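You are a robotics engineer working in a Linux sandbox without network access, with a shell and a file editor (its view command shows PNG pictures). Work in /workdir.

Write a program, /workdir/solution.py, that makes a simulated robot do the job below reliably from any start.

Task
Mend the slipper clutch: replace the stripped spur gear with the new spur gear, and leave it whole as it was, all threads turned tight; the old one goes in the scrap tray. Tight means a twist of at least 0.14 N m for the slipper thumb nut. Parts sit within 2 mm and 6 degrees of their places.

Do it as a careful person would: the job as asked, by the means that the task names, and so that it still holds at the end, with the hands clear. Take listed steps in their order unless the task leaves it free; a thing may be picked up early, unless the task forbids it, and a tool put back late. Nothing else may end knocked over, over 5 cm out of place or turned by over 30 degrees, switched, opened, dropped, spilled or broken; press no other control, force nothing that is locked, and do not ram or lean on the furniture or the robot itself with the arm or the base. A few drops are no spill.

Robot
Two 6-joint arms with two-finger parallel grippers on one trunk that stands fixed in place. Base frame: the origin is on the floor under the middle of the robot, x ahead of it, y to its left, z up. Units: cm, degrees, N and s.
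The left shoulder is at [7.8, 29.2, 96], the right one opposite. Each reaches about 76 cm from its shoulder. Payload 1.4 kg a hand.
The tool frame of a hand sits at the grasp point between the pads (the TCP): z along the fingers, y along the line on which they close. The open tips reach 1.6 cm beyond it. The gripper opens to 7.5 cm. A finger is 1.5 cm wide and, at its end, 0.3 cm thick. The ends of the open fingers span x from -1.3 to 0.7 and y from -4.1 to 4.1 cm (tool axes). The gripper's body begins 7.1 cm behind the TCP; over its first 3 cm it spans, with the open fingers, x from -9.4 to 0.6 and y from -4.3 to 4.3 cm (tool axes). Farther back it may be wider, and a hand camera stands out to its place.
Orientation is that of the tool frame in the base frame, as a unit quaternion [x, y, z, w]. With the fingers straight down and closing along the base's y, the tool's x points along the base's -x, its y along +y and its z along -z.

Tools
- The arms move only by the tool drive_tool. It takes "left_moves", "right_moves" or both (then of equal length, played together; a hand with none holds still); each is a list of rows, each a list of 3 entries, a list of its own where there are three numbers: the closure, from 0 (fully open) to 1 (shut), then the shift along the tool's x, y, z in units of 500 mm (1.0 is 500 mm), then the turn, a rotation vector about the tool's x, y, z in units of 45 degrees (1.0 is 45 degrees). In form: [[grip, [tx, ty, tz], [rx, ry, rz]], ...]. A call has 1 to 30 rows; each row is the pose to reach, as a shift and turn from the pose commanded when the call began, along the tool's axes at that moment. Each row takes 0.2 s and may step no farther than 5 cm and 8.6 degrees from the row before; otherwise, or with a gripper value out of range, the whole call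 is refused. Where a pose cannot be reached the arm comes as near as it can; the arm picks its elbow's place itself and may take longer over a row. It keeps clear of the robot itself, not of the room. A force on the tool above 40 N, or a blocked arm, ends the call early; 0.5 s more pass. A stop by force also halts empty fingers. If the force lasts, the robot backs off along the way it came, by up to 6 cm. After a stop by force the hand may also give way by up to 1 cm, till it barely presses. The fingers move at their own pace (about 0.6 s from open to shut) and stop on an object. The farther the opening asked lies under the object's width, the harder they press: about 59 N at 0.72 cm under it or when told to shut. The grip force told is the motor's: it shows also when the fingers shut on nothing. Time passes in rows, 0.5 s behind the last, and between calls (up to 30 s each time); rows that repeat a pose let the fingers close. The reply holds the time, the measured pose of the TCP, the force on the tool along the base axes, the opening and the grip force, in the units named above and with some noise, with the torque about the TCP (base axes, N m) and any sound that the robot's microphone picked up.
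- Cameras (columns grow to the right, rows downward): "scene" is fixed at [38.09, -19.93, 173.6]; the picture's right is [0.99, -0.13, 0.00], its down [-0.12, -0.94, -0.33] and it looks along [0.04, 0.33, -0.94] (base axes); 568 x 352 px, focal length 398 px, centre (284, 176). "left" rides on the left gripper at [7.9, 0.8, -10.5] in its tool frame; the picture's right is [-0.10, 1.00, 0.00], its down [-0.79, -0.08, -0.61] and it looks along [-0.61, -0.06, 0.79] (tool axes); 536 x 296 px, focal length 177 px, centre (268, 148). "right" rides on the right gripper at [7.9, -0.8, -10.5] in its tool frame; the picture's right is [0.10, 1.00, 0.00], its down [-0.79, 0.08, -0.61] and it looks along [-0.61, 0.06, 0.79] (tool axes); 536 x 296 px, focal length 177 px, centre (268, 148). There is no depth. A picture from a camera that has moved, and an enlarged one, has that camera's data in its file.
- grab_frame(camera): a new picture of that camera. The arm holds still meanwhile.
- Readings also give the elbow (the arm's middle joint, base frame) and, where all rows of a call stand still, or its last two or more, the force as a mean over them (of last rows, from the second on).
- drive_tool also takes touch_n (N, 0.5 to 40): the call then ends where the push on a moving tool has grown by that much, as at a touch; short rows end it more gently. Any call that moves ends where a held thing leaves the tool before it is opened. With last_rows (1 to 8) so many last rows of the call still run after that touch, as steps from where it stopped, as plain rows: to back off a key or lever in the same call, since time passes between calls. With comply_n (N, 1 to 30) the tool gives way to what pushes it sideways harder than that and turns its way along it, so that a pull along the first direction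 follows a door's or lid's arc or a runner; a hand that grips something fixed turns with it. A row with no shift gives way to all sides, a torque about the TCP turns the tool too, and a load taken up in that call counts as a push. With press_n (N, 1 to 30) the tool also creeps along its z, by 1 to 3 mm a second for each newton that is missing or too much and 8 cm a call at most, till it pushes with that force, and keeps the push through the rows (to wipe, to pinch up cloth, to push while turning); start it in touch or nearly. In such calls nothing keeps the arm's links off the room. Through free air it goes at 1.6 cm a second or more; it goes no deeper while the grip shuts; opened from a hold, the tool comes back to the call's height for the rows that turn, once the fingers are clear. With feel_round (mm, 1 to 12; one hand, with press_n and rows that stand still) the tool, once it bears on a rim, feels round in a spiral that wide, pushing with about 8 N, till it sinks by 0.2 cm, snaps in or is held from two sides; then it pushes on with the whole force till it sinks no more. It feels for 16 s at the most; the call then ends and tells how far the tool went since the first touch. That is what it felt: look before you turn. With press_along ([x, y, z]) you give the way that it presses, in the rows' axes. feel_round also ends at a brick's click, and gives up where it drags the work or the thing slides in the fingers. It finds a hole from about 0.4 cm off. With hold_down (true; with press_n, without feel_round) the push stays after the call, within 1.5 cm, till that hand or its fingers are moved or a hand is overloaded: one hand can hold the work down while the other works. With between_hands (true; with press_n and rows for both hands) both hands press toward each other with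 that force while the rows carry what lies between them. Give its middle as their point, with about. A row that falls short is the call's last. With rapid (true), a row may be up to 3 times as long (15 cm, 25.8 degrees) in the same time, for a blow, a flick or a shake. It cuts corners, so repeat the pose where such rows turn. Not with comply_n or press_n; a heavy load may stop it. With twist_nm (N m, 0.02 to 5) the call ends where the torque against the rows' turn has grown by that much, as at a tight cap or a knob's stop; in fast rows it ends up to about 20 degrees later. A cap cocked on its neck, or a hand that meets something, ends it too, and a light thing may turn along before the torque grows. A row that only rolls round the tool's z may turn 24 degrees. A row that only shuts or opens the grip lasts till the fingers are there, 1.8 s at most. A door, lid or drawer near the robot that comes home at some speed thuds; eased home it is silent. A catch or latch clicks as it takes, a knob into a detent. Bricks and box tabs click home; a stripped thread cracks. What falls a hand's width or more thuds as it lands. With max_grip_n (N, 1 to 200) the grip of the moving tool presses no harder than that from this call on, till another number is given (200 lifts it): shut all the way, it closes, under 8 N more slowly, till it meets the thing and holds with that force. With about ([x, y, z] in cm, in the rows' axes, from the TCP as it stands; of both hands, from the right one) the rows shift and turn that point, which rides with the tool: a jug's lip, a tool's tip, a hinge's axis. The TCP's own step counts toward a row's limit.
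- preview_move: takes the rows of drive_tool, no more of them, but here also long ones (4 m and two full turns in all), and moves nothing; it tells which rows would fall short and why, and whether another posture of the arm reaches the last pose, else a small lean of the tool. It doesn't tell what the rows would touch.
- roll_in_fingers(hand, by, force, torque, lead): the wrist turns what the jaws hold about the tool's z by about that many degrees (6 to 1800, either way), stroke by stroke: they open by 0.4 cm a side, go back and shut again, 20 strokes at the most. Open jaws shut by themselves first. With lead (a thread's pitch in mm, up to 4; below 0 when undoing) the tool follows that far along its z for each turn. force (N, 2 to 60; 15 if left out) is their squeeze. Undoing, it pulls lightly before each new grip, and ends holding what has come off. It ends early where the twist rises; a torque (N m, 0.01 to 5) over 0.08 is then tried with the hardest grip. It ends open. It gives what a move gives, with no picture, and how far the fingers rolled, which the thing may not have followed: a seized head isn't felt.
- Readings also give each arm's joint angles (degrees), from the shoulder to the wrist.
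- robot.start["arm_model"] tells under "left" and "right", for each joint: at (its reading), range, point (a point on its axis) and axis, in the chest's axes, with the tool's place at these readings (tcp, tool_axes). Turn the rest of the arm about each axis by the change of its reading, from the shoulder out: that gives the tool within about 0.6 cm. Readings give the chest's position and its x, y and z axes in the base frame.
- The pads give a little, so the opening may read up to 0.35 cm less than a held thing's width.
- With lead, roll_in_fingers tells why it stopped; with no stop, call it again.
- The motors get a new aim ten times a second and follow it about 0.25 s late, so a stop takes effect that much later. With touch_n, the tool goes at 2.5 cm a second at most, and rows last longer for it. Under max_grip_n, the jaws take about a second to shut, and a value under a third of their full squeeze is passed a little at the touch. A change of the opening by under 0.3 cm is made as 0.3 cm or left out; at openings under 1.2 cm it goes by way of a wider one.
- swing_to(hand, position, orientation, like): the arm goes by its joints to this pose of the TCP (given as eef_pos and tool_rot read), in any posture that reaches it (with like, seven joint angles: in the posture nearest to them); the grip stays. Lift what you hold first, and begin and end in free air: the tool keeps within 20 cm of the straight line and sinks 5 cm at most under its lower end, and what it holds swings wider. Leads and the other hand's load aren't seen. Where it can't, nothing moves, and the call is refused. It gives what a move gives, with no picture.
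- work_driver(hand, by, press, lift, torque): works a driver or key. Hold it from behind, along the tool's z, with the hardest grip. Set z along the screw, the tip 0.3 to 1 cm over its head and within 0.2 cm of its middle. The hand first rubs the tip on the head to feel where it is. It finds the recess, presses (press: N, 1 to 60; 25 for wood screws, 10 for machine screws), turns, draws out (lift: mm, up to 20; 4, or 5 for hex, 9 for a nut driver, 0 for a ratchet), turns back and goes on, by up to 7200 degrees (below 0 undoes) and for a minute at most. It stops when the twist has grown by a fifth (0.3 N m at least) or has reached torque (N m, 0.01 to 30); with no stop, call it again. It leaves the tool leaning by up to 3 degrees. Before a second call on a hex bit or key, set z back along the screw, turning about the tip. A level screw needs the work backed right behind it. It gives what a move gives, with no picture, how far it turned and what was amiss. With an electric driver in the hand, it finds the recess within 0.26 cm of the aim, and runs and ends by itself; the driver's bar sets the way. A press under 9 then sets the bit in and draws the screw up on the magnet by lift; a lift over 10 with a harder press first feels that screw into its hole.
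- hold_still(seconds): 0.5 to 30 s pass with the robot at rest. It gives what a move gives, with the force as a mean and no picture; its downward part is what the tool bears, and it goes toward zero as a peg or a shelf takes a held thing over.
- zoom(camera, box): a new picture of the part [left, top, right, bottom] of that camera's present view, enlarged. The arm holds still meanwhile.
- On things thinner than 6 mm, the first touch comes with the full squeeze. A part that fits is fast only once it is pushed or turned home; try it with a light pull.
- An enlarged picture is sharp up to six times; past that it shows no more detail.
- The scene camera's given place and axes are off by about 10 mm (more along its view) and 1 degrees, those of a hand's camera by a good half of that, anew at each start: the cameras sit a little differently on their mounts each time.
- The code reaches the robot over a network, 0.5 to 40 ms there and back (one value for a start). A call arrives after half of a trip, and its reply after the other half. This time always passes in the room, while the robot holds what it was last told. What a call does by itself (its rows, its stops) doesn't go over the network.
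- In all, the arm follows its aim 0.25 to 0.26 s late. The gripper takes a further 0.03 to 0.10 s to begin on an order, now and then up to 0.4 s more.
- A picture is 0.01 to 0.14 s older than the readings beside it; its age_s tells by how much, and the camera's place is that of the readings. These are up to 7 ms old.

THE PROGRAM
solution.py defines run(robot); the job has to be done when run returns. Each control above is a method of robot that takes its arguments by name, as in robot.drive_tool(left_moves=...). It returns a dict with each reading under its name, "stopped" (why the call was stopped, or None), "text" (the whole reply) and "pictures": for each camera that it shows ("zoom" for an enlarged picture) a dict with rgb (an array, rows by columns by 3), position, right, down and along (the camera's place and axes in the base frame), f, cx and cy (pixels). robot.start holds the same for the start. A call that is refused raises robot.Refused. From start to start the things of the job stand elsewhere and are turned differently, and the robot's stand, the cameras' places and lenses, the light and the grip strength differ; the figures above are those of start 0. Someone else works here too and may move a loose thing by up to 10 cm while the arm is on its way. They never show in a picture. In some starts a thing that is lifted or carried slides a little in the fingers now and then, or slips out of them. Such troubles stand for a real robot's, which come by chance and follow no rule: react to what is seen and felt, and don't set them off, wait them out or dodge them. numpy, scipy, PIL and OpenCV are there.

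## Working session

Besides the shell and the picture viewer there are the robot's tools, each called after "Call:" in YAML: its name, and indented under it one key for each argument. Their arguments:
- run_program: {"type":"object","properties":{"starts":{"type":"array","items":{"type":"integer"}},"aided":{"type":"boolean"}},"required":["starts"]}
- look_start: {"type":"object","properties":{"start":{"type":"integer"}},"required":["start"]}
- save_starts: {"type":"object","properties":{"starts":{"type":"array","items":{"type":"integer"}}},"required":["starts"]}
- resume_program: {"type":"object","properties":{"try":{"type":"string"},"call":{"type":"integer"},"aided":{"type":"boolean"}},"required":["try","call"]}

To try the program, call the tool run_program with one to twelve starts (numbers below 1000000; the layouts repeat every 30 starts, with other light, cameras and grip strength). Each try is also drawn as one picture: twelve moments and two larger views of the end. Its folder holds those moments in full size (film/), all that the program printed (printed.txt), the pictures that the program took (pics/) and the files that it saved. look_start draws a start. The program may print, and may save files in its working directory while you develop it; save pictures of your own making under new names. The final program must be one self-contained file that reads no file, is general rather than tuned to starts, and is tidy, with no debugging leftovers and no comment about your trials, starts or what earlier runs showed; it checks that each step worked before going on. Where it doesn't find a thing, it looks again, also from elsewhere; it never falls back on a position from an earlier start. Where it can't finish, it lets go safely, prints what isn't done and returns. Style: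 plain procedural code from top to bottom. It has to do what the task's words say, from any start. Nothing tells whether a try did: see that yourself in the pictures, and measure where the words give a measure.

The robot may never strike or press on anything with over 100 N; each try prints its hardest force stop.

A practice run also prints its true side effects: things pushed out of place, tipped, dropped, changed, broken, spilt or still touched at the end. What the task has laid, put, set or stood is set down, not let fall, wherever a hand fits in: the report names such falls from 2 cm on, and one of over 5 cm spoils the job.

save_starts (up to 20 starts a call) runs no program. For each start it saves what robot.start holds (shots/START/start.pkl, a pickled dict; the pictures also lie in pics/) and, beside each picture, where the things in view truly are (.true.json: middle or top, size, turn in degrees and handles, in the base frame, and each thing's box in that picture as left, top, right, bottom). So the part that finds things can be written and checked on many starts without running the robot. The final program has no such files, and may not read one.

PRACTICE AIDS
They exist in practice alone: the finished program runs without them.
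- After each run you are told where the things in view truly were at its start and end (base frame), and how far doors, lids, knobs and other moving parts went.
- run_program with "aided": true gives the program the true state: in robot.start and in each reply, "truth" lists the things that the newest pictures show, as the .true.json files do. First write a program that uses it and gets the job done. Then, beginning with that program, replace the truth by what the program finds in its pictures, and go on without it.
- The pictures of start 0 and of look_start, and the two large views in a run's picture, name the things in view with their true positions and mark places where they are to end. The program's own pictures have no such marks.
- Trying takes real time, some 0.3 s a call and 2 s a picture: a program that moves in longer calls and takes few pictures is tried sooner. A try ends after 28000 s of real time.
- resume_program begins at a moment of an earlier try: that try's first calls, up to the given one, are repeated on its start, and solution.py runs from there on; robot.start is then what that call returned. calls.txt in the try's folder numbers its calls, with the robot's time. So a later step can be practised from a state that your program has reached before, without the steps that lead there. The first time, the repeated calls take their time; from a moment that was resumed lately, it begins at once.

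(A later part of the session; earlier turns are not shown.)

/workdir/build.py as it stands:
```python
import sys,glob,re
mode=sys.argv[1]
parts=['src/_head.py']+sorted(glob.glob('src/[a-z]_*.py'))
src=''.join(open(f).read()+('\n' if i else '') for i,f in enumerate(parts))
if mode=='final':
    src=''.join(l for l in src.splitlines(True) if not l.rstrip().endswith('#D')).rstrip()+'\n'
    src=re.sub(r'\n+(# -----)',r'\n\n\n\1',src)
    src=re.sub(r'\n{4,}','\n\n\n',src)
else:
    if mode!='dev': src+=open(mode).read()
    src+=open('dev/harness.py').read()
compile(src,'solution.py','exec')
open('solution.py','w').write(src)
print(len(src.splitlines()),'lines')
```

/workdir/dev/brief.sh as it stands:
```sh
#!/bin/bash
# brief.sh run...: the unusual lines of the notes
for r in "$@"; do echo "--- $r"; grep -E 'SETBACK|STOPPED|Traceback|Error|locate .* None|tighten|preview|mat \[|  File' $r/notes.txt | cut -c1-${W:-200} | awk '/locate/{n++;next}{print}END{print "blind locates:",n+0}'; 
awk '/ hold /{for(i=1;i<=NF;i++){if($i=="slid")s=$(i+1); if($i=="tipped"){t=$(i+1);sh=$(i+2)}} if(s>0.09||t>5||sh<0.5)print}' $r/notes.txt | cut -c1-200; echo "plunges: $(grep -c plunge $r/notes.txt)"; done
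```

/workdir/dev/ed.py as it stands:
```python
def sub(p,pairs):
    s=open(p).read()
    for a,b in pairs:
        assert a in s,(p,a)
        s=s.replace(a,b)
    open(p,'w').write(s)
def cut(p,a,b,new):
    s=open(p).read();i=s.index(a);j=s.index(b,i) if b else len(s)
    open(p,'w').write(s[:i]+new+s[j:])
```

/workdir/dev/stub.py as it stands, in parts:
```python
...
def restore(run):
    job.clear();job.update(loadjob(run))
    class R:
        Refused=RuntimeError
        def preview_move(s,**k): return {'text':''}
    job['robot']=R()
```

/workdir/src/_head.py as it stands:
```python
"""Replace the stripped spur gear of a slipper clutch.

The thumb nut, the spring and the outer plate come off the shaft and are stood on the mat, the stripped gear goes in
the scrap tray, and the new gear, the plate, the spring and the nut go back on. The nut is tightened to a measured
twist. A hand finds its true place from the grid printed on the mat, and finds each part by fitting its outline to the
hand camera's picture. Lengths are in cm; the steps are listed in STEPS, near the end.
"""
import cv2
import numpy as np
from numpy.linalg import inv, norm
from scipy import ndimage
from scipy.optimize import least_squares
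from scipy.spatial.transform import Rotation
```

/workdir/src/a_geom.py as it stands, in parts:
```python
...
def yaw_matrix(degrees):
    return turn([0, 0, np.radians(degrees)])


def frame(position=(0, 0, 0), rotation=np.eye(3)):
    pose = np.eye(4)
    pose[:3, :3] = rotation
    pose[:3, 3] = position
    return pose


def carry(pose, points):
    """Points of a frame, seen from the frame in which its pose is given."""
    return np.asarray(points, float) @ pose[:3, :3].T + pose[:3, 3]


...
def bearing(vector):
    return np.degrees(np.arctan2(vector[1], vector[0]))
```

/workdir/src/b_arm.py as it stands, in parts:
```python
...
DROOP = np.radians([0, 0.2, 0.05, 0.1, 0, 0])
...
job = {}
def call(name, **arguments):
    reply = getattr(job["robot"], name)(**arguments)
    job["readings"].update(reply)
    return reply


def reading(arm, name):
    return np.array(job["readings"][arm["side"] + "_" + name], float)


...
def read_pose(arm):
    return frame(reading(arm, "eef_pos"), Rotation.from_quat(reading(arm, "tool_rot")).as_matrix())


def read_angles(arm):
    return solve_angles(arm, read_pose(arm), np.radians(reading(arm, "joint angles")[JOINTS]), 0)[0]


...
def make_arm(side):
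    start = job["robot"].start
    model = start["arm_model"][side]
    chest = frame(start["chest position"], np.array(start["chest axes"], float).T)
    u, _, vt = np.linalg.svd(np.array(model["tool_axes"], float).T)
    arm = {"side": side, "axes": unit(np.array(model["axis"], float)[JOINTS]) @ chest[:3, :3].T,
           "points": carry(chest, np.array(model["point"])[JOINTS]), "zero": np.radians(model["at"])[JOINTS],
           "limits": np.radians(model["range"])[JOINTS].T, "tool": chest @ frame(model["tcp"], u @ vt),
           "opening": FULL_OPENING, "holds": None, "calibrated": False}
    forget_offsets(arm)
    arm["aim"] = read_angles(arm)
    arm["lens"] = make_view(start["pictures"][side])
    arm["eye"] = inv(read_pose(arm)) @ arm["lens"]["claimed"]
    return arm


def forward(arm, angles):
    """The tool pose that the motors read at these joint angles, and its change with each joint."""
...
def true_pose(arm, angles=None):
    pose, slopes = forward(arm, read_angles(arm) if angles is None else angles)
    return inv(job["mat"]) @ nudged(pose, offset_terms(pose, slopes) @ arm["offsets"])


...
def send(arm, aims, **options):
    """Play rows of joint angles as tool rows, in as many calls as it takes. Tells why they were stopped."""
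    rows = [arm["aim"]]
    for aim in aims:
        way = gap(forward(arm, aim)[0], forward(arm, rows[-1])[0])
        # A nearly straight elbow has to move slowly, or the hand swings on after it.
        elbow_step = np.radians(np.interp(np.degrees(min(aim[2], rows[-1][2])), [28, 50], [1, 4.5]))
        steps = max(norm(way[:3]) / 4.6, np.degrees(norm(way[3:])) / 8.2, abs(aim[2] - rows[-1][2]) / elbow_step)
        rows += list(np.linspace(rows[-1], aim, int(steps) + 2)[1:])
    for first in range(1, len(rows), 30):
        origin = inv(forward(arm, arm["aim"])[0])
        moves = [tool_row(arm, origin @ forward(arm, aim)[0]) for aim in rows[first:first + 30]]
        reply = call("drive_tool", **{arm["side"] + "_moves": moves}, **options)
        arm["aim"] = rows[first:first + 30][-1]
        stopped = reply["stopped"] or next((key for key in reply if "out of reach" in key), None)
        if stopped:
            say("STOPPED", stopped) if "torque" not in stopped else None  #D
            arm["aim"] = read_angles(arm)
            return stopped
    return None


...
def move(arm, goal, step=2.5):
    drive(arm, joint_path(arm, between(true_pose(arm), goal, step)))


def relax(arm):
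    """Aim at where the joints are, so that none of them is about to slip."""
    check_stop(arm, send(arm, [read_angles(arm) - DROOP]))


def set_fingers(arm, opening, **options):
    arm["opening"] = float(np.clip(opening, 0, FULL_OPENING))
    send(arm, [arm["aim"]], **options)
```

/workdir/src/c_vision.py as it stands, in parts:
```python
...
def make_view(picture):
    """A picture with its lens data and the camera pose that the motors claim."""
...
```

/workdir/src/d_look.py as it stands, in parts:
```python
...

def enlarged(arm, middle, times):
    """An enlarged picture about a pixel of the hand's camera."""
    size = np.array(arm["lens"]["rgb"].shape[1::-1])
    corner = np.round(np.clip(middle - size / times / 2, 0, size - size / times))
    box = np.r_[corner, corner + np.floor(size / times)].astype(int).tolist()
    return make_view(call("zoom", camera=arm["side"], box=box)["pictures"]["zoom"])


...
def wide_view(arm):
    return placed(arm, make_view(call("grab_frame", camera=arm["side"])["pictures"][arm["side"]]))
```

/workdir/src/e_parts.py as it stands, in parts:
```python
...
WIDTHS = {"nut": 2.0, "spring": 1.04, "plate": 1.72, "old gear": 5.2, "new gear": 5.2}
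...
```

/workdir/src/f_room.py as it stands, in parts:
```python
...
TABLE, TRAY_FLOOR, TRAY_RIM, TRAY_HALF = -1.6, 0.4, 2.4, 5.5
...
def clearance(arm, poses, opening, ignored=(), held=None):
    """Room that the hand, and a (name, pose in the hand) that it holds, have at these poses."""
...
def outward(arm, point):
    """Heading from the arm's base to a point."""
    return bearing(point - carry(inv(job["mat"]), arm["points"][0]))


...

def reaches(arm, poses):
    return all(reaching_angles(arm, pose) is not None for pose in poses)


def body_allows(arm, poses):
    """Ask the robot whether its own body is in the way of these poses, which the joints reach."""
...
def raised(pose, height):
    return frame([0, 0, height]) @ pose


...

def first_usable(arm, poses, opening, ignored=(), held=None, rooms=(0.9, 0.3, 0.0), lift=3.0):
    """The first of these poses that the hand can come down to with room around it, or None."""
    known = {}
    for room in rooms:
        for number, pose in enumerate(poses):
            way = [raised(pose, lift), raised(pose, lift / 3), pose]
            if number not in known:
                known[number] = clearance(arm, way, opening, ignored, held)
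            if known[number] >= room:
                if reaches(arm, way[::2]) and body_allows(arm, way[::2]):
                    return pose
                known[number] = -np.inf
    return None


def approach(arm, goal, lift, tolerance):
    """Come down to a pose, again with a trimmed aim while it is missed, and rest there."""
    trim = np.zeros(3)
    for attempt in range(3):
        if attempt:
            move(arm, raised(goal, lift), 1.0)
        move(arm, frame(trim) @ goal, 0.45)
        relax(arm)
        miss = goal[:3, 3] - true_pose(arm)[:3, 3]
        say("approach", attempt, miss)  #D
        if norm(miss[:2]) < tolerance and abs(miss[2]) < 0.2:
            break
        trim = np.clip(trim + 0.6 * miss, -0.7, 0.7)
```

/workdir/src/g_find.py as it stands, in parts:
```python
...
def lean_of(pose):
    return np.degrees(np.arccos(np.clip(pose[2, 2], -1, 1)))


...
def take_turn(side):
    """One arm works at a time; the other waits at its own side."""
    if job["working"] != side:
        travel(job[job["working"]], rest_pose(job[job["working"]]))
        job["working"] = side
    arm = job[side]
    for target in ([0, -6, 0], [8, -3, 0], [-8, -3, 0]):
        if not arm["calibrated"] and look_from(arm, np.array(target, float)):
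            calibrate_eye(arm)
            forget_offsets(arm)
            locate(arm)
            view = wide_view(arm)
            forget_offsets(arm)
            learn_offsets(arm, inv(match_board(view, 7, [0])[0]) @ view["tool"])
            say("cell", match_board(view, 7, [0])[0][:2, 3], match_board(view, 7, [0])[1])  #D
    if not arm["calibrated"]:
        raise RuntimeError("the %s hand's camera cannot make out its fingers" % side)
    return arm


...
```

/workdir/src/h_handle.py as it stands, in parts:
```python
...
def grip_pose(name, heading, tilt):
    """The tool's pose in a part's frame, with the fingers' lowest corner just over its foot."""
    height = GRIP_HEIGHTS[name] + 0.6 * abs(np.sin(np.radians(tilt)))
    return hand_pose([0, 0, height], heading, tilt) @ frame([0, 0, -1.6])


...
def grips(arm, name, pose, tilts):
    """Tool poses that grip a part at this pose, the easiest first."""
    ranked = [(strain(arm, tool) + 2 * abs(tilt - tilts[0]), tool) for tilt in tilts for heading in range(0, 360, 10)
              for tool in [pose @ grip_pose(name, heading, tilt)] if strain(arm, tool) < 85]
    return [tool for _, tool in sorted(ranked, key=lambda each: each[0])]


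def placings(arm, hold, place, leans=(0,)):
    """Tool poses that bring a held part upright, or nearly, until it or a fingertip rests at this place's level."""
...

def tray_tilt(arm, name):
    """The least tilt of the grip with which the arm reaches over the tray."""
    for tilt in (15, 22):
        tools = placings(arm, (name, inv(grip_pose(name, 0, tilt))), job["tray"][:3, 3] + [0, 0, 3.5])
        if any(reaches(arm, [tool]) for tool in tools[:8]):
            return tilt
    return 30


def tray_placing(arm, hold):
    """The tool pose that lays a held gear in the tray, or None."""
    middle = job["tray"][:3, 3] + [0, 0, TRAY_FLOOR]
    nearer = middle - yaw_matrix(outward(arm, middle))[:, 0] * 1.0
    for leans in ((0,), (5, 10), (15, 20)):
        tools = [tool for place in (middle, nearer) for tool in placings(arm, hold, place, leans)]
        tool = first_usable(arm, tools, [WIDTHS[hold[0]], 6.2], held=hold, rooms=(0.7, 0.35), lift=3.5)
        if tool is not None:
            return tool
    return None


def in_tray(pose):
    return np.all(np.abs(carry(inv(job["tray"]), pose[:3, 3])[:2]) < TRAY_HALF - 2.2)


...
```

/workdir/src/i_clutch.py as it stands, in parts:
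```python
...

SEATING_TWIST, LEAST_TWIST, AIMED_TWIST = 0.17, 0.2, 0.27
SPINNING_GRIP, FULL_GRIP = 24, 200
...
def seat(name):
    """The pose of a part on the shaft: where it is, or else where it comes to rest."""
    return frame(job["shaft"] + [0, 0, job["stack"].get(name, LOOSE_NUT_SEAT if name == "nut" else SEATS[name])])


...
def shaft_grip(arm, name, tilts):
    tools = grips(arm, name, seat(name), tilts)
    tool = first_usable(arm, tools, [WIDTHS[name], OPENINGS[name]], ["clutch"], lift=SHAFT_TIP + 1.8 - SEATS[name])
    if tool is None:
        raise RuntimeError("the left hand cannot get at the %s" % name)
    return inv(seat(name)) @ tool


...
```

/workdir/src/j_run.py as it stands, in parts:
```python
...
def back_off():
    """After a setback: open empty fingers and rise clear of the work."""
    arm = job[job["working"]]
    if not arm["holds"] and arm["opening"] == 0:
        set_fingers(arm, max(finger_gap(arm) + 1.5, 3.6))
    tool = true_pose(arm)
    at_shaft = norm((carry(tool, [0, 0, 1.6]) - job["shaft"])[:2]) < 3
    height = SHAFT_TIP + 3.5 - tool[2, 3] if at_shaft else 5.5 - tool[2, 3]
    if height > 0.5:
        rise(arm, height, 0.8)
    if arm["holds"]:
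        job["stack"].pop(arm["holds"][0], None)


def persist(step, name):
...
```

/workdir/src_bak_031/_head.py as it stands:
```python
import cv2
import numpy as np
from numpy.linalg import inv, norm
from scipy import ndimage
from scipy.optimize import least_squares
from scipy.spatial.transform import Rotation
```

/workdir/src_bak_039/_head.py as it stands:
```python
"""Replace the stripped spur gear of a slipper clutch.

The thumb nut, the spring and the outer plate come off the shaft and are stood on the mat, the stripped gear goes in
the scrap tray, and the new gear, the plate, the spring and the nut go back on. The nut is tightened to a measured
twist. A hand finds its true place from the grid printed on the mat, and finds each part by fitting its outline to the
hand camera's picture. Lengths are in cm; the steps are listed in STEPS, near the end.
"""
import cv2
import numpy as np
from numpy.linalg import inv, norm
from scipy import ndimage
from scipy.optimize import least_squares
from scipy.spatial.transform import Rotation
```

```bash
cd /workdir && python3 - <<'E'
import sys; sys.path.insert(0,'dev')
from ed import *
sub('src/b_arm.py',[('''        # A nearly straight elbow has to move slowly, or the hand swings on after it.
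        elbow_step = np.radians(np.interp(np.degrees(min(aim[2], rows[-1][2])), [28, 50], [1, 4.5]))
''','''        # A nearly straight elbow has to move slowly and be given time to settle, or the hand swings on after it.
        elbow_step = np.radians(np.interp(np.degrees(min(aim[2], rows[-1][2])), [28, 40, 52], [0.7, 1.5, 4.5]))
'''),('''[1:])
    for first in range''','''[1:])
    rows += [rows[-1]] * (4 if np.degrees(rows[-1][2]) < 38 else 0)
    for first in range'''),
('''def set_fingers(''','''def reset_aim(arm):
    """Rows go from the commanded pose, which is not known after a stop. In free air, command the present pose."""
    angles = read_angles(arm) - DROOP
    pose = forward(arm, angles)[0]
    try:
        call("swing_to", hand=arm["side"], position=pose[:3, 3].tolist(), like=reading(arm, "joint angles").tolist(),
             orientation=Rotation.from_matrix(pose[:3, :3]).as_quat().tolist())
        say("reset", norm(read_pose(arm)[:3, 3] - pose[:3, 3]).round(2), job["readings"]["stopped"])  #D
        arm["aim"] = angles
    except job["robot"].Refused as refusal:
        say("RESET REFUSED", refusal)  #D
        print("The %s arm keeps its aim: %s" % (arm["side"], refusal))


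def set_fingers('''),
('''    arm["eye"] = inv(read_pose(arm))''','''    arm["eye"] = arm["mount"] = inv(read_pose(arm))''')])
sub('src/d_look.py',[('''def enlarged(arm, middle, times):''','''def hand_view(arm, picture):
    """The view of a hand's camera. If the arm has crept on since its last reading, the picture tells where to."""
    view = make_view(picture)
    tool = view["claimed"] @ inv(arm["mount"])
    if norm(tool[:3, 3] - reading(arm, "eef_pos")) > 0.17:
        say("crept", tool[:3, 3] - reading(arm, "eef_pos"))  #D
        job["readings"].update({arm["side"] + "_eef_pos": tool[:3, 3],
                                arm["side"] + "_tool_rot": Rotation.from_matrix(tool[:3, :3]).as_quat()})
    return view


def enlarged(arm, middle, times):'''),
('''make_view(call("zoom", camera''','''hand_view(arm, call("zoom", camera'''),
('''make_view(call("grab_frame", camera''','''hand_view(arm, call("grab_frame", camera''')])
cut('src/f_room.py','def first_usable','def approach','''def first_usable(arm, poses, opening, ignored=(), held=None, rooms=(0.9, 0.3, 0.0), lift=3.0):
    """The first of these poses that the hand can come down to with room around it and a well bent elbow, or None."""
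    known = {}
    for room, bend in product(rooms, (44, 34, 23)):
        for number, pose in enumerate(poses):
            way = [raised(pose, lift), raised(pose, lift / 3), pose]
            if number not in known:
                known[number] = np.array([clearance(arm, way, opening, ignored, held), elbow_bend(arm, way[::2])])
            if np.all(known[number] >= [room, bend]):
                if body_allows(arm, way[::2]):
                    return pose
                known[number][0] = -np.inf
    return None


''')
sub('src/f_room.py',[('''def reaches(arm, poses):
    return all(reaching_angles(arm, pose) is not None for pose in poses)
''','''def elbow_bend(arm, poses):
    """The elbow's least bend at these poses, in degrees; 0 if one is out of reach."""
    return min(0 if angles is None else np.degrees(angles[2])
               for angles in (reaching_angles(arm, pose) for pose in poses))


def reaches(arm, poses):
    return elbow_bend(arm, poses) > 0
'''),
('''        move(arm, frame(trim) @ goal, 0.45)
        relax(arm)
''','''        move(arm, frame(trim) @ goal, 0.45)
        for depth in (0.15, 0.35):
            if true_pose(arm)[2, 3] > goal[2, 3] + 0.15:
                say("sink", depth, true_pose(arm)[2, 3] - goal[2, 3])  #D
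                move(arm, raised(frame(trim) @ goal, -depth), 0.45)
        relax(arm)
'''),
('''abs(miss[2]) < 0.2:''','''-0.2 < miss[2] < 0.3:''')])
sub('src/_head.py',[('import cv2\n','from itertools import product\n\nimport cv2\n')])
sub('src/g_find.py',[('''    arm = job[side]
    for target''','''    arm = job[side]
    reset_aim(arm)
    for target''')])
cut('src/h_handle.py','def tray_tilt','def in_tray','''def tray_tilt(arm, name):
    """The least tilt of the grip with which the arm reaches over the tray with its elbow well bent."""
    for tilt in (15, 22, 29):
        tools = placings(arm, (name, inv(grip_pose(name, 0, tilt))), job["tray"][:3, 3] + [0, 0, 3.5])
        if any(elbow_bend(arm, [tool]) > 55 for tool in tools[:8]):
            return tilt
    return 35


def tray_placing(arm, hold):
    """The tool pose that lays a held gear in the tray, or None."""
    middle = job["tray"][:3, 3] + [0, 0, TRAY_FLOOR]
    nearer = middle - yaw_matrix(outward(arm, middle))[:, 0] * 0.8
    for leans in ((0, 4, 8), (12, 16, 20)):
        tools = [tool for lean in leans for place in (middle, nearer) for tool in placings(arm, hold, place, [lean])]
        tool = first_usable(arm, tools, [WIDTHS[hold[0]], 6.2], held=hold, rooms=(0.6, 0.35), lift=3.5)
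        if tool is not None:
            return tool
    return None


''')
sub('src/i_clutch.py',[('''    tools = grips(arm, name, seat(name), tilts)
''','''    """The tool's pose in the frame of a part on the shaft. There is room under a gear's rim for a deeper grip."""
    tools = [raised(tool, -0.4 if "gear" in name else 0) for tool in grips(arm, name, seat(name), tilts)]
'''),
('0.17, 0.2, 0.27','0.17, 0.18, 0.27')])
sub('src/j_run.py',[('''    if arm["holds"]:
        job["stack"].pop(arm["holds"][0], None)
''','''    if arm["holds"]:
        job["stack"].pop(arm["holds"][0], None)
    reset_aim(arm)
''')])
E
cat > /tmp/e.py <<'E'
exec(open('/workdir/dev/stub.py').read())
import sys,time
say=lambda *a:None
seen=set()
for run in sys.argv[1:]:
    restore(run); arm=job['left']; job['stack']={'old gear':6.5}; job['lying']={}; job['sidestep']=0
    key=tuple(np.round(carry(job['mat'],[15,3,0])[:2]/3))
    if key in seen or norm(job['tray'][:2,3]-[15,3])>1: continue
    seen.add(key); t0=time.time()
    tilt=tray_tilt(arm,'old gear'); grip=shaft_grip(arm,'old gear',(tilt,22,15)); hold=('old gear',inv(grip)); job['stack']={}
    tool=tray_placing(arm,hold)
    way=[raised(tool,3.5),raised(tool,1.2),tool]
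    print(run,carry(job['mat'],[15,3,0])[:2].round(0),'tilt',tilt,round(180-lean_of(grip)),'lean',round(lean_of(tool@hold[1])),'heading',round(bearing(tool[:,1])-90),'elbow',round(elbow_bend(arm,way)),'room',round(clearance(arm,way,[5.2,6.2],held=hold),2),((tool@hold[1])[:3,3]-job['tray'][:3,3]).round(2),round(time.time()-t0,1))
E
python3 /tmp/e.py $(cd runs; ls -d 040_* 035_* 033_*)
```

```text
033_start30 [59.  3.] tilt 29 29 lean 0 heading 40 elbow 58 room 0.9 [0.   0.   0.59] 1.1
033_start31 [60. -3.] tilt 35 35 lean 0 heading 40 elbow 46 room 0.76 [ 0.  -0.   0.6] 1.2
033_start32 [67. 15.] tilt 35 35 lean 0 heading 40 elbow 50 room 0.8 [0.  0.  0.6] 1.2
033_start33 [54.  5.] tilt 15 15 lean 0 heading -10 elbow 58 room 1.02 [0.   0.   0.58] 1.1
033_start34 [63. 10.] tilt 35 35 lean 0 heading 40 elbow 60 room 0.74 [0.  0.  0.6] 1.1
033_start39 [55.  8.] tilt 22 22 lean 0 heading 30 elbow 65 room 0.62 [0.   0.   0.59] 0.9
033_start43 [52.  6.] tilt 15 15 lean 0 heading 40 elbow 62 room 1.26 [0.   0.   0.58] 0.9
033_start51 [67. 11.] tilt 35 35 lean 0 heading 40 elbow 55 room 0.76 [0.  0.  0.6] 1.2
035_start71 [60.  6.] tilt 29 29 lean 0 heading 40 elbow 56 room 0.91 [0.   0.   0.59] 1.1
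035_start74 [57. -5.] tilt 35 35 lean 0 heading -20 elbow 50 room 0.66 [0.  0.  0.6] 1.2
035_start76 [57.  1.] tilt 29 29 lean 0 heading 40 elbow 66 room 0.9 [0.   0.   0.59] 1.1
035_start77 [64.  3.] tilt 35 35 lean 0 heading 40 elbow 45 room 0.76 [0.  0.  0.6] 1.2
035_start79 [53.  4.] tilt 15 15 lean 0 heading 40 elbow 57 room 1.26 [0.   0.   0.58] 1.0
035_start80 [60.  8.] tilt 35 35 lean 0 heading 40 elbow 66 room 0.76 [ 0.  -0.   0.6] 1.2
040_start210 [58.  4.] tilt 29 29 lean 0 heading 40 elbow 59 room 0.91 [0.   0.   0.59] 1.2
040_start211 [63.  1.] tilt 35 35 lean 0 heading 40 elbow 47 room 0.75 [0.  0.  0.6] 1.4
040_start218 [66.  3.] tilt 35 35 lean 4 heading 40 elbow 46 room 0.64 [ 0.   -0.    0.64] 1.9
040_start219 [56.  8.] tilt 22 22 lean 0 heading 40 elbow 67 room 1.04 [0.   0.   0.59] 1.0
```

```bash
cd /workdir && sed -i "s/SETBACK|STOPPED|/SETBACK|STOPPED|REFUSED|crept|sink|approach [12]|/" dev/brief.sh && python3 build.py dev
```

```text
2000 lines
```

Call:
run_program:
  starts: [211,218,241,248,227,224,222,231]
  aided: true

```text
start 211: the program ran to its end; ended at 686 s after 403 calls; force stops 0; side effects: none; picture: runs/045_start211/film.png
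truly, at the start (base frame, cm): new spur gear middle [52.2, -5.0, 77.0], turned 128.0 degrees; outer slipper plate middle [48.6, 9.7, 84.5], turned -45.0 degrees; slipper thumb nut middle [48.6, 9.7, 86.9], turned -45.0 degrees; stripped spur gear middle [48.6, 9.7, 83.5], turned -45.0 degrees; scrap tray top [60.6, 0.5, 77.0], turned -45.0 degrees; transmission middle [46.9, 11.4, 81.9], turned -45.0 degrees; repair board middle [47.9, 9.0, 76.2], turned -45.0 degrees; scrap tray middle [60.6, 0.5, 77.8], turned -45.0 degrees; slipper leaflet middle [68.5, 27.7, 88.3], turned -54.0 degrees
truly, at the end (base frame, cm): new spur gear middle [48.6, 9.7, 83.5], turned 96.0 degrees; outer slipper plate middle [48.6, 9.7, 84.5], turned -46.0 degrees; slipper spring middle [48.6, 9.6, 85.7], turned -47.0 degrees; slipper thumb nut middle [48.6, 9.7, 86.9], turned -65.0 degrees; stripped spur gear middle [60.2, 0.5, 77.4], turned -26.0 degrees; scrap tray top [60.6, 0.5, 77.0], turned -45.0 degrees; transmission middle [46.9, 11.4, 81.9], turned -45.0 degrees; repair board middle [47.9, 9.0, 76.2], turned -45.0 degrees
The nut holds against a twist of 0.31 N m.

start 218: the program ran to its end; ended at 726 s after 417 calls; force stops 0; side effects: none; picture: runs/045_start218/film.png
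truly, at the start (base frame, cm): new spur gear middle [46.0, -0.7, 76.9], turned -140.0 degrees; outer slipper plate middle [52.1, 13.2, 84.5], turned -45.0 degrees; slipper thumb nut middle [52.1, 13.2, 86.9], turned -45.0 degrees; stripped spur gear middle [52.1, 13.2, 83.5], turned -45.0 degrees; scrap tray top [64.1, 4.0, 77.0], turned -45.0 degrees; transmission middle [50.4, 14.9, 81.9], turned -45.0 degrees; repair board middle [51.4, 12.5, 76.2], turned -45.0 degrees; scrap tray middle [64.1, 4.0, 77.8], turned -45.0 degrees
truly, at the end (base frame, cm): new spur gear middle [52.2, 13.2, 83.5], turned -70.0 degrees; outer slipper plate middle [52.2, 13.2, 84.5], turned -48.0 degrees; slipper spring middle [52.2, 13.2, 85.7], turned -52.0 degrees; slipper thumb nut middle [52.1, 13.2, 86.9], turned -62.0 degrees; stripped spur gear middle [64.0, 4.3, 77.4], turned -36.0 degrees; scrap tray top [64.1, 4.0, 77.0], turned -45.0 degrees; transmission middle [50.4, 14.9, 81.9], turned -45.0 degrees; repair board middle [51.4, 12.5, 76.2], turned -45.0 degrees
The nut holds against a twist of 0.28 N m.

start 241: the program ran to its end; ended at 712 s after 420 calls; force stops 0; side effects: none; picture: runs/045_start241/film.png
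truly, at the start (base frame, cm): new spur gear middle [52.2, -5.0, 77.0], turned 128.0 degrees; outer slipper plate middle [48.6, 9.7, 84.5], turned -45.0 degrees; slipper thumb nut middle [48.6, 9.7, 86.9], turned -45.0 degrees; stripped spur gear middle [48.6, 9.7, 83.5], turned -45.0 degrees; scrap tray top [60.6, 0.5, 77.0], turned -45.0 degrees; transmission middle [46.9, 11.4, 81.9], turned -45.0 degrees; repair board middle [47.9, 9.0, 76.2], turned -45.0 degrees; scrap tray middle [60.6, 0.5, 77.8], turned -45.0 degrees; slipper leaflet middle [68.5, 27.7, 88.3], turned -54.0 degrees
truly, at the end (base frame, cm): new spur gear middle [48.6, 9.7, 83.5], turned 106.0 degrees; outer slipper plate middle [48.6, 9.7, 84.5], turned -49.0 degrees; slipper spring middle [48.6, 9.7, 85.7], turned -48.0 degrees; slipper thumb nut middle [48.6, 9.7, 86.9], turned -78.0 degrees; stripped spur gear middle [60.4, 0.6, 77.4], turned -25.0 degrees; scrap tray top [60.6, 0.5, 77.0], turned -45.0 degrees; transmission middle [46.9, 11.4, 81.9], turned -45.0 degrees; repair board middle [47.9, 9.0, 76.2], turned -45.0 degrees; slipper leaflet middle [68.5, 27.7, 88.3], turned -54.0 degrees
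The nut holds against a twist of 0.27 N m.

start 248: the program ran to its end; ended at 731 s after 421 calls; force stops 0; side effects: none; picture: runs/045_start248/film.png
truly, at the start (base frame, cm): new spur gear middle [46.0, -0.7, 76.9], turned -140.0 degrees; outer slipper plate middle [52.1, 13.2, 84.5], turned -45.0 degrees; slipper thumb nut middle [52.1, 13.2, 86.9], turned -45.0 degrees; stripped spur gear middle [52.1, 13.2, 83.5], turned -45.0 degrees; scrap tray top [64.1, 4.0, 77.0], turned -45.0 degrees; transmission middle [50.4, 14.9, 81.9], turned -45.0 degrees; repair board middle [51.4, 12.5, 76.2], turned -45.0 degrees; scrap tray middle [64.1, 4.0, 77.8], turned -45.0 degrees
truly, at the end (base frame, cm): new spur gear middle [52.1, 13.3, 83.5], turned -69.0 degrees; outer slipper plate middle [52.1, 13.3, 84.5], turned -47.0 degrees; slipper spring middle [52.1, 13.3, 85.7], turned -49.0 degrees; slipper thumb nut middle [52.1, 13.2, 86.9], turned -58.0 degrees; stripped spur gear middle [63.9, 4.4, 77.4], turned -35.0 degrees; scrap tray top [64.1, 4.0, 77.0], turned -45.0 degrees; transmission middle [50.4, 15.0, 81.9], turned -45.0 degrees; repair board middle [51.4, 12.5, 76.2], turned -45.0 degrees
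The nut holds against a twist of 0.28 N m.

start 227: the program ran to its end; ended at 732 s after 425 calls; force stops 0; side effects: none; picture: runs/045_start227/film.png
truly, at the start (base frame, cm): new spur gear middle [47.0, -9.3, 76.7], turned 45.0 degrees; outer slipper plate middle [48.6, 9.7, 84.5], turned -45.0 degrees; slipper thumb nut middle [48.6, 9.7, 86.9], turned -45.0 degrees; stripped spur gear middle [48.6, 9.7, 83.5], turned -45.0 degrees; scrap tray top [60.6, 0.5, 77.0], turned -45.0 degrees; transmission middle [46.9, 11.4, 81.9], turned -45.0 degrees; repair board middle [47.9, 9.0, 76.2], turned -45.0 degrees; scrap tray middle [60.6, 0.5, 77.8], turned -45.0 degrees
truly, at the end (base frame, cm): new spur gear middle [48.6, 9.7, 83.5], turned 91.0 degrees; outer slipper plate middle [48.6, 9.7, 84.5], turned -47.0 degrees; slipper spring middle [48.6, 9.7, 85.7], turned -57.0 degrees; slipper thumb nut middle [48.6, 9.7, 86.9], turned -42.0 degrees; stripped spur gear middle [60.2, 0.7, 77.4], turned -15.0 degrees; scrap tray top [60.6, 0.5, 77.0], turned -45.0 degrees; transmission middle [46.9, 11.4, 81.9], turned -45.0 degrees; repair board middle [47.9, 9.0, 76.2], turned -45.0 degrees
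The nut holds against a twist of 0.29 N m.

start 224: the program ran to its end; ended at 687 s after 400 calls; force stops 0; side effects: none; picture: runs/045_start224/film.png
truly, at the start (base frame, cm): new spur gear middle [37.2, -13.2, 76.9], turned 80.0 degrees; outer slipper plate middle [41.5, 2.6, 84.5], turned -45.0 degrees; slipper thumb nut middle [41.5, 2.6, 86.9], turned -45.0 degrees; stripped spur gear middle [41.5, 2.6, 83.5], turned -45.0 degrees; scrap tray top [53.5, -6.6, 77.0], turned -45.0 degrees; transmission middle [39.8, 4.3, 81.9], turned -45.0 degrees; repair board middle [40.8, 1.9, 76.2], turned -45.0 degrees; scrap tray middle [53.5, -6.6, 77.8], turned -45.0 degrees; slipper leaflet middle [62.6, 27.8, 88.3], turned -36.0 degrees
truly, at the end (base frame, cm): new spur gear middle [41.5, 2.6, 83.5], turned 123.0 degrees; outer slipper plate middle [41.5, 2.6, 84.5], turned -47.0 degrees; slipper spring middle [41.5, 2.6, 85.7], turned -52.0 degrees; slipper thumb nut middle [41.5, 2.6, 86.9], turned -38.0 degrees; stripped spur gear middle [53.2, -6.5, 77.4], turned -77.0 degrees; scrap tray top [53.5, -6.6, 77.0], turned -45.0 degrees; transmission middle [39.8, 4.3, 81.9], turned -45.0 degrees; repair board middle [40.8, 1.9, 76.2], turned -45.0 degrees; slipper leaflet middle [62.6, 27.8, 88.3], turned -36.0 degrees
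The nut holds against a twist of 0.27 N m.

start 222: the program ran to its end; ended at 49 s after 66 calls; force stops 0; side effects: none; picture: runs/045_start222/film.png
truly, at the start (base frame, cm): new spur gear middle [47.7, -6.3, 77.0], turned 21.0 degrees; outer slipper plate middle [45.0, 13.2, 84.5], turned -45.0 degrees; slipper thumb nut middle [45.0, 13.2, 86.9], turned -45.0 degrees; stripped spur gear middle [45.0, 13.2, 83.5], turned -45.0 degrees; scrap tray top [57.1, 4.0, 77.0], turned -45.0 degrees; transmission middle [43.3, 14.9, 81.9], turned -45.0 degrees; repair board middle [44.3, 12.5, 76.2], turned -45.0 degrees; scrap tray middle [57.1, 4.0, 77.8], turned -45.0 degrees; slipper leaflet middle [65.5, 36.3, 88.3], turned -55.0 degrees
truly, at the end (base frame, cm): new spur gear middle [47.7, -6.3, 77.0], turned 21.0 degrees; outer slipper plate middle [45.0, 13.2, 84.5], turned -45.0 degrees; slipper spring middle [45.0, 13.2, 85.7], turned -45.0 degrees; slipper thumb nut middle [45.0, 13.2, 86.9], turned -45.0 degrees; stripped spur gear middle [45.0, 13.2, 83.5], turned -45.0 degrees; scrap tray top [57.1, 4.0, 77.0], turned -45.0 degrees; transmission middle [43.3, 14.9, 81.9], turned -45.0 degrees; repair board middle [44.3, 12.5, 76.2], turned -45.0 degrees
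Setback: the shaft is not where it was
Setback: the shaft is not where it was
Setback: the shaft is not where it was
Setback: the shaft is not where it was
Setback: the shaft is not where it was
Setback: the shaft is not where it was
Setback: the shaft is not where it was
Not done: take off the thumb nut; take off the spring; take off the outer plate; put the stripped gear in the scrap tray; put on the new gear; put the outer plate back; put the spring back; screw the thumb nut tight

start 231: the program ran to its end; ended at 719 s after 407 calls; force stops 0; side effects: none; picture: runs/045_start231/film.png
truly, at the start (base frame, cm): new spur gear middle [53.5, 4.2, 77.0], turned 149.0 degrees; outer slipper plate middle [52.1, 20.3, 84.5], turned -45.0 degrees; slipper thumb nut middle [52.1, 20.3, 86.9], turned -45.0 degrees; stripped spur gear middle [52.1, 20.3, 83.5], turned -45.0 degrees; scrap tray top [64.1, 11.1, 77.0], turned -45.0 degrees; transmission middle [50.4, 22.0, 81.9], turned -45.0 degrees; repair board middle [51.4, 19.6, 76.2], turned -45.0 degrees; scrap tray middle [64.1, 11.1, 77.8], turned -45.0 degrees
truly, at the end (base frame, cm): new spur gear middle [52.2, 20.3, 83.5], turned 159.0 degrees; outer slipper plate middle [52.2, 20.3, 84.5], turned -49.0 degrees; slipper spring middle [52.2, 20.3, 85.7], turned -33.0 degrees; slipper thumb nut middle [52.1, 20.3, 86.9], turned -55.0 degrees; stripped spur gear middle [64.2, 11.1, 77.4], turned -41.0 degrees; scrap tray top [64.1, 11.1, 77.0], turned -45.0 degrees; transmission middle [50.4, 22.0, 81.9], turned -45.0 degrees; repair board middle [51.4, 19.6, 76.2], turned -45.0 degrees
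The nut holds against a twist of 0.28 N m.
```

```bash
cd /workdir && W=170 dev/brief.sh runs/045_* | grep -v 'mat \[' ; grep -h reset runs/045_*/notes.txt | awk '{print $4,$5}' | sort | uniq -c | sort -k2 -n | tail -4
```

```text
--- runs/045_start211
[171] t=295.0 crept [ 0.128  0.127 -0.031]
[189] t=315.9 approach 1 [ 0.012  0.053 -0.174]
[224] t=350.2 sink 0.15 0.2666831136771961
[299] t=423.6 approach 1 [-0.208 -0.031 -0.065]
[302] t=427.6 approach 2 [-0.047 -0.271 -0.069]
[396] t=677.4 tighten 0.06 [0.165 0.205 0.385 0.245 0.395] <nut [0.0, 0.99, 10.3] y-65 t0> <trans [-2.4, 0.99, 5.3] y-45 t0>
blind locates: 0
plunges: 4
--- runs/045_start218
[25] t=28.0 sink 0.15 0.20381270125148276
[27] t=29.7 approach 1 [-0.122  0.003 -0.092]
[193] t=336.9 approach 1 [ 0.024 -0.072 -0.086]
[411] t=718.3 tighten 0.08 [0.145 0.145 0.275 0.245 0.275 0.335] <nut [-0.0, 0.99, 10.3] y-62 t0> <trans [-2.4, 0.99, 5.3] y-45 t0>
blind locates: 0
plunges: 7
--- runs/045_start222
[21] t=21.4 SETBACK the shaft is not where it was <nut [0.0, 0.99, 10.3] y-45 t0>
[29] t=25.7 SETBACK the shaft is not where it was <nut [0.0, 0.99, 10.3] y-45 t0>
[36] t=29.1 SETBACK the shaft is not where it was <nut [0.0, 0.99, 10.3] y-45 t0>
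[43] t=32.6 SETBACK the shaft is not where it was <nut [0.0, 0.99, 10.3] y-45 t0>
[50] t=36.1 SETBACK the shaft is not where it was <nut [0.0, 0.99, 10.3] y-45 t0>
[57] t=39.6 SETBACK the shaft is not where it was <nut [0.0, 0.99, 10.3] y-45 t0>
[64] t=43.1 SETBACK the shaft is not where it was <nut [0.0, 0.99, 10.3] y-45 t0>
blind locates: 0
plunges: 0
--- runs/045_start224
[139] t=262.4 approach 1 [ 0.214  0.043 -0.023]
[142] t=266.2 approach 2 [-0.037  0.09   0.11 ]
[168] t=296.2 approach 1 [ 0.036 -0.072  0.1  ]
[193] t=326.4 sink 0.15 0.24800468347646842
[229] t=362.0 sink 0.15 0.20148864937358724
[231] t=363.7 approach 1 [ 0.143  0.074 -0.048]
[394] t=680.1 tighten 0.06 [0.165 0.165 0.345 0.255 0.245 0.245] <nut [0.0, 0.99, 10.3] y-38 t0> <trans [-2.4, 0.99, 5.3] y-45 t0>
blind locates: 0
plunges: 4
--- runs/045_start227
[139] t=263.6 approach 1 [ 0.334  0.068 -0.102]
[142] t=267.8 approach 2 [-0.049 -0.162 -0.15 ]
[194] t=334.4 sink 0.15 0.2236870438774312
[196] t=336.1 approach 1 [-0.134  0.133 -0.032]
[318] t=460.1 sink 0.15 0.17065019565882755
[323] t=465.5 approach 1 [ 0.107  0.141 -0.123]
[419] t=724.2 tighten 0.07 [0.21 0.24 0.3  0.23 0.18 0.25 0.31 0.41] <nut [0.0, 0.99, 10.3] y-42 t0> <trans [-2.4, 0.99, 5.4] y-45 t0>
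blind locates: 0
plunges: 5
--- runs/045_start231
[25] t=24.2 sink 0.15 0.18141607744226818
[26] t=25.1 sink 0.35 0.17134825242870377
[28] t=26.7 approach 1 [-0.192 -0.229 -0.233]
[30] t=29.7 sink 0.15 0.32234730430865355
[32] t=31.5 approach 2 [0.038 0.074 0.189]
[234] t=375.8 approach 1 [ 0.081  0.125 -0.033]
[401] t=712.1 tighten 0.07 [0.13 0.15 0.33 0.2  0.32 0.25] <nut [-0.0, 0.99, 10.3] y-55 t0> <trans [-2.4, 0.99, 5.4] y-45 t0>
blind locates: 0
plunges: 6
--- runs/045_start241
[25] t=25.4 sink 0.15 0.27114882045193056
[26] t=26.3 sink 0.35 0.33429988287446477
[28] t=28.3 approach 1 [-0.325 -0.051 -0.252]
[31] t=32.2 approach 2 [ 0.129 -0.06   0.034]
[147] t=271.6 approach 1 [ 0.024 -0.141 -0.253]
[150] t=275.3 approach 2 [-0.017 -0.14   0.105]
[202] t=332.8 approach 1 [-0.16   0.074 -0.303]
[205] t=336.7 approach 2 [-0.016  0.113 -0.134]
[241] t=371.8 approach 1 [-0.005  0.043 -0.233]
[244] t=376.0 approach 2 [-0.105 -0.     0.068]
[414] t=704.2 tighten 0.06 [0.04 0.09 0.08 0.13 0.3  0.31 0.25 0.23] <nut [0.0, 0.99, 10.3] y-78 t0> <trans [-2.4, 0.99, 5.3] y-45 t0>
blind locates: 0
plunges: 6
--- runs/045_start248
[139] t=265.0 approach 1 [0.049 0.098 0.046]
[188] t=325.6 sink 0.15 0.19503753949101021
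[415] t=722.8 tighten 0.06 [0.16 0.14 0.16 0.36 0.22 0.22 0.24 0.26 0.27 0.22 0.27 0.36] <nut [-0.0, 0.99, 10.3] y-58 t0> <trans [-2.47, 1.06, 5.3] y-45 t0>
blind locates: 0
plunges: 7
      2 0.34 None
      1 0.36 None
      1 0.5 None
      1 0.59 None
```

```bash
cd /workdir && ls && ls runs/045_start222 && ls runs/045_start222/pics | head -40 && head -c 5000 runs/045_start222/notes.txt
```

```text
build.py
dev
mont.py
pics
runs
shots
solution.py
solution_final_039.py
src
src_bak_020
src_bak_026
src_bak_031
src_bak_039
start0
calls.txt
film
film.png
job.pkl
log.pkl
notes.txt
pics
printed.txt
solution.py
000_left.json
000_left.png
000_right.json
000_right.png
000_scene.json
000_scene.png
005_zoom.json
005_zoom.png
007_zoom.json
007_zoom.png
008_zoom.json
008_zoom.png
009_left.json
009_left.png
015_zoom.json
015_zoom.png
016_left.json
016_left.png
017_zoom.json
017_zoom.png
024_zoom.json
024_zoom.png
025_zoom.json
025_zoom.png
032_zoom.json
032_zoom.png
033_zoom.json
033_zoom.png
040_zoom.json
040_zoom.png
041_zoom.json
041_zoom.png
048_zoom.json
048_zoom.png
049_zoom.json
049_zoom.png
055_zoom.json
055_zoom.png
056_zoom.json
056_zoom.png
[0] t=0.0 ===== find the transmission and the new gear
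[6] t=9.6 eye left [-0.495 -0.322  0.848 -0.007 -0.007 -0.001] 0.9785714285714285
[8] t=9.6 mat [45.313 15.705 76.6  ] 131.75357392391606 0.3511284722222222
[9] t=11.1 reset 0.11 None
[13] t=14.9 locate left [-0.083 -2.157  0.246  0.308  0.356 -0.535]
[14] t=14.9 tray [-16.11   -2.954   4.948] 0.6 1.0 0.66 <tray [15.06, 3.04, 1.2] y-45 t0>
[15] t=14.9 loose new gear [-15.73   10.878   0.   ] 0.0 0.98 <new gear [15.7, -10.89, 0.4] y21 t0>
[15] t=14.9 ===== take off the thumb nut
[16] t=16.2 reset 0.16 None
[20] t=21.4 locate left [-0.325 -0.049 -0.784  0.648  1.673  0.605]
[21] t=21.4 on shaft plate [-0.276  0.378  7.3  ] 0.22 <plate [0.0, 0.99, 7.9] y-45 t0>
[21] t=21.4 on shaft old gear [-0.851  1.917  6.5  ] 0.21 <old gear [0.0, 0.99, 6.9] y-45 t0>
[21] t=21.4 on shaft shaft [0. 1. 0.] 0.0 
[21] t=21.4 SETBACK the shaft is not where it was <nut [0.0, 0.99, 10.3] y-45 t0>
[23] t=23.3 reset 0.18 None
[24] t=24.0 reset 0.19 None
[28] t=25.7 locate left [-0.034  0.038  0.032  0.434  0.01   0.061]
[29] t=25.7 on shaft plate [-0.516  0.502  7.3  ] 0.21 <plate [0.0, 0.99, 7.9] y-45 t0>
[29] t=25.7 on shaft old gear [0.131 2.374 6.5  ] 0.21 <old gear [0.0, 0.99, 6.9] y-45 t0>
[29] t=25.7 on shaft shaft [0. 1. 0.] 0.0 
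[29] t=25.7 SETBACK the shaft is not where it was <nut [0.0, 0.99, 10.3] y-45 t0>
[30] t=26.7 reset 0.1 None
[31] t=27.4 reset 0.22 None
[35] t=29.1 locate left [ 0.037  0.     0.002  0.007 -0.253 -0.052]
[36] t=29.1 on shaft plate [-0.553  0.509  7.3  ] 0.22 <plate [0.0, 0.99, 7.9] y-45 t0>
[36] t=29.1 on shaft old gear [0.059 2.372 6.5  ] 0.26 <old gear [0.0, 0.99, 6.9] y-45 t0>
[36] t=29.1 on shaft shaft [0. 1. 0.] 0.0 
[36] t=29.1 SETBACK the shaft is not where it was <nut [0.0, 0.99, 10.3] y-45 t0>
[37] t=30.2 reset 0.24 None
[38] t=30.9 reset 0.18 None
[42] t=32.6 locate left [-0.082  0.221 -0.006  0.131  0.024 -0.286]
[43] t=32.6 on shaft plate [-0.536  0.482  7.3  ] 0.24 <plate [0.0, 0.99, 7.9] y-45 t0>
[43] t=32.6 on shaft old gear [-1.397  1.416  6.5  ] 0.15 <old gear [0.0, 0.99, 6.9] y-45 t0>
[43] t=32.6 on shaft shaft [0. 1. 0.] 0.0 
[43] t=32.6 SETBACK the shaft is not where it was <nut [0.0, 0.99, 10.3] y-45 t0>
[44] t=33.7 reset 0.23 None
[45] t=34.4 reset 0.19 None
[49] t=36.1 locate left [-0.025 -0.004 -0.01  -0.122 -0.023 -0.123]
[50] t=36.1 on shaft plate [-0.397  0.514  7.3  ] 0.24 <plate [0.0, 0.99, 7.9] y-45 t0>
[50] t=36.1 on shaft old gear [0.132 2.337 6.5  ] 0.21 <old gear [0.0, 0.99, 6.9] y-45 t0>
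[50] t=36.1 on shaft shaft [0. 1. 0.] 0.0 
[50] t=36.1 SETBACK the shaft is not where it was <nut [0.0, 0.99, 10.3] y-45 t0>
[51] t=37.2 reset 0.19 None
[52] t=37.9 reset 0.19 None
[56] t=39.6 locate left [ 0.082  0.01  -0.029 -0.019 -0.051  0.016]
[57] t=39.6 on shaft plate [-0.48   0.441  7.3  ] 0.25 <plate [0.0, 0.99, 7.9] y-45 t0>
[57] t=39.6 on shaft old gear [0.267 2.19  6.5  ] 0.21 <old gear [0.0, 0.99, 6.9] y-45 t0>
[57] t=39.6 on shaft shaft [0. 1. 0.] 0.0 
[57] t=39.6 SETBACK the shaft is not where it was <nut [0.0, 0.99, 10.3] y-45 t0>
[58] t=40.7 reset 0.21 None
[59] t=41.4 reset 0.21 None
[63] t=43.1 locate left [-0.046 -0.003  0.08  -0.021  0.141  0.082]
[64] t=43.1 on shaft plate [-0.472  0.463  7.3  ] 0.24 <plate [0.0, 0.99, 7.9] y-45 t0>
[64] t=43.1 on shaft old gear [0.082 2.345 6.5  ] 0.24 <old gear [0.0, 0.99, 6.9] y-45 t0>
[64] t=43.1 on shaft shaft [0. 1. 0.] 0.0 
[64] t=43.1 SETBACK the shaft is not where it was <nut [0.0, 0.99, 10.3] y-45 t0>
[65] t=44.2 reset 0.15 None
```

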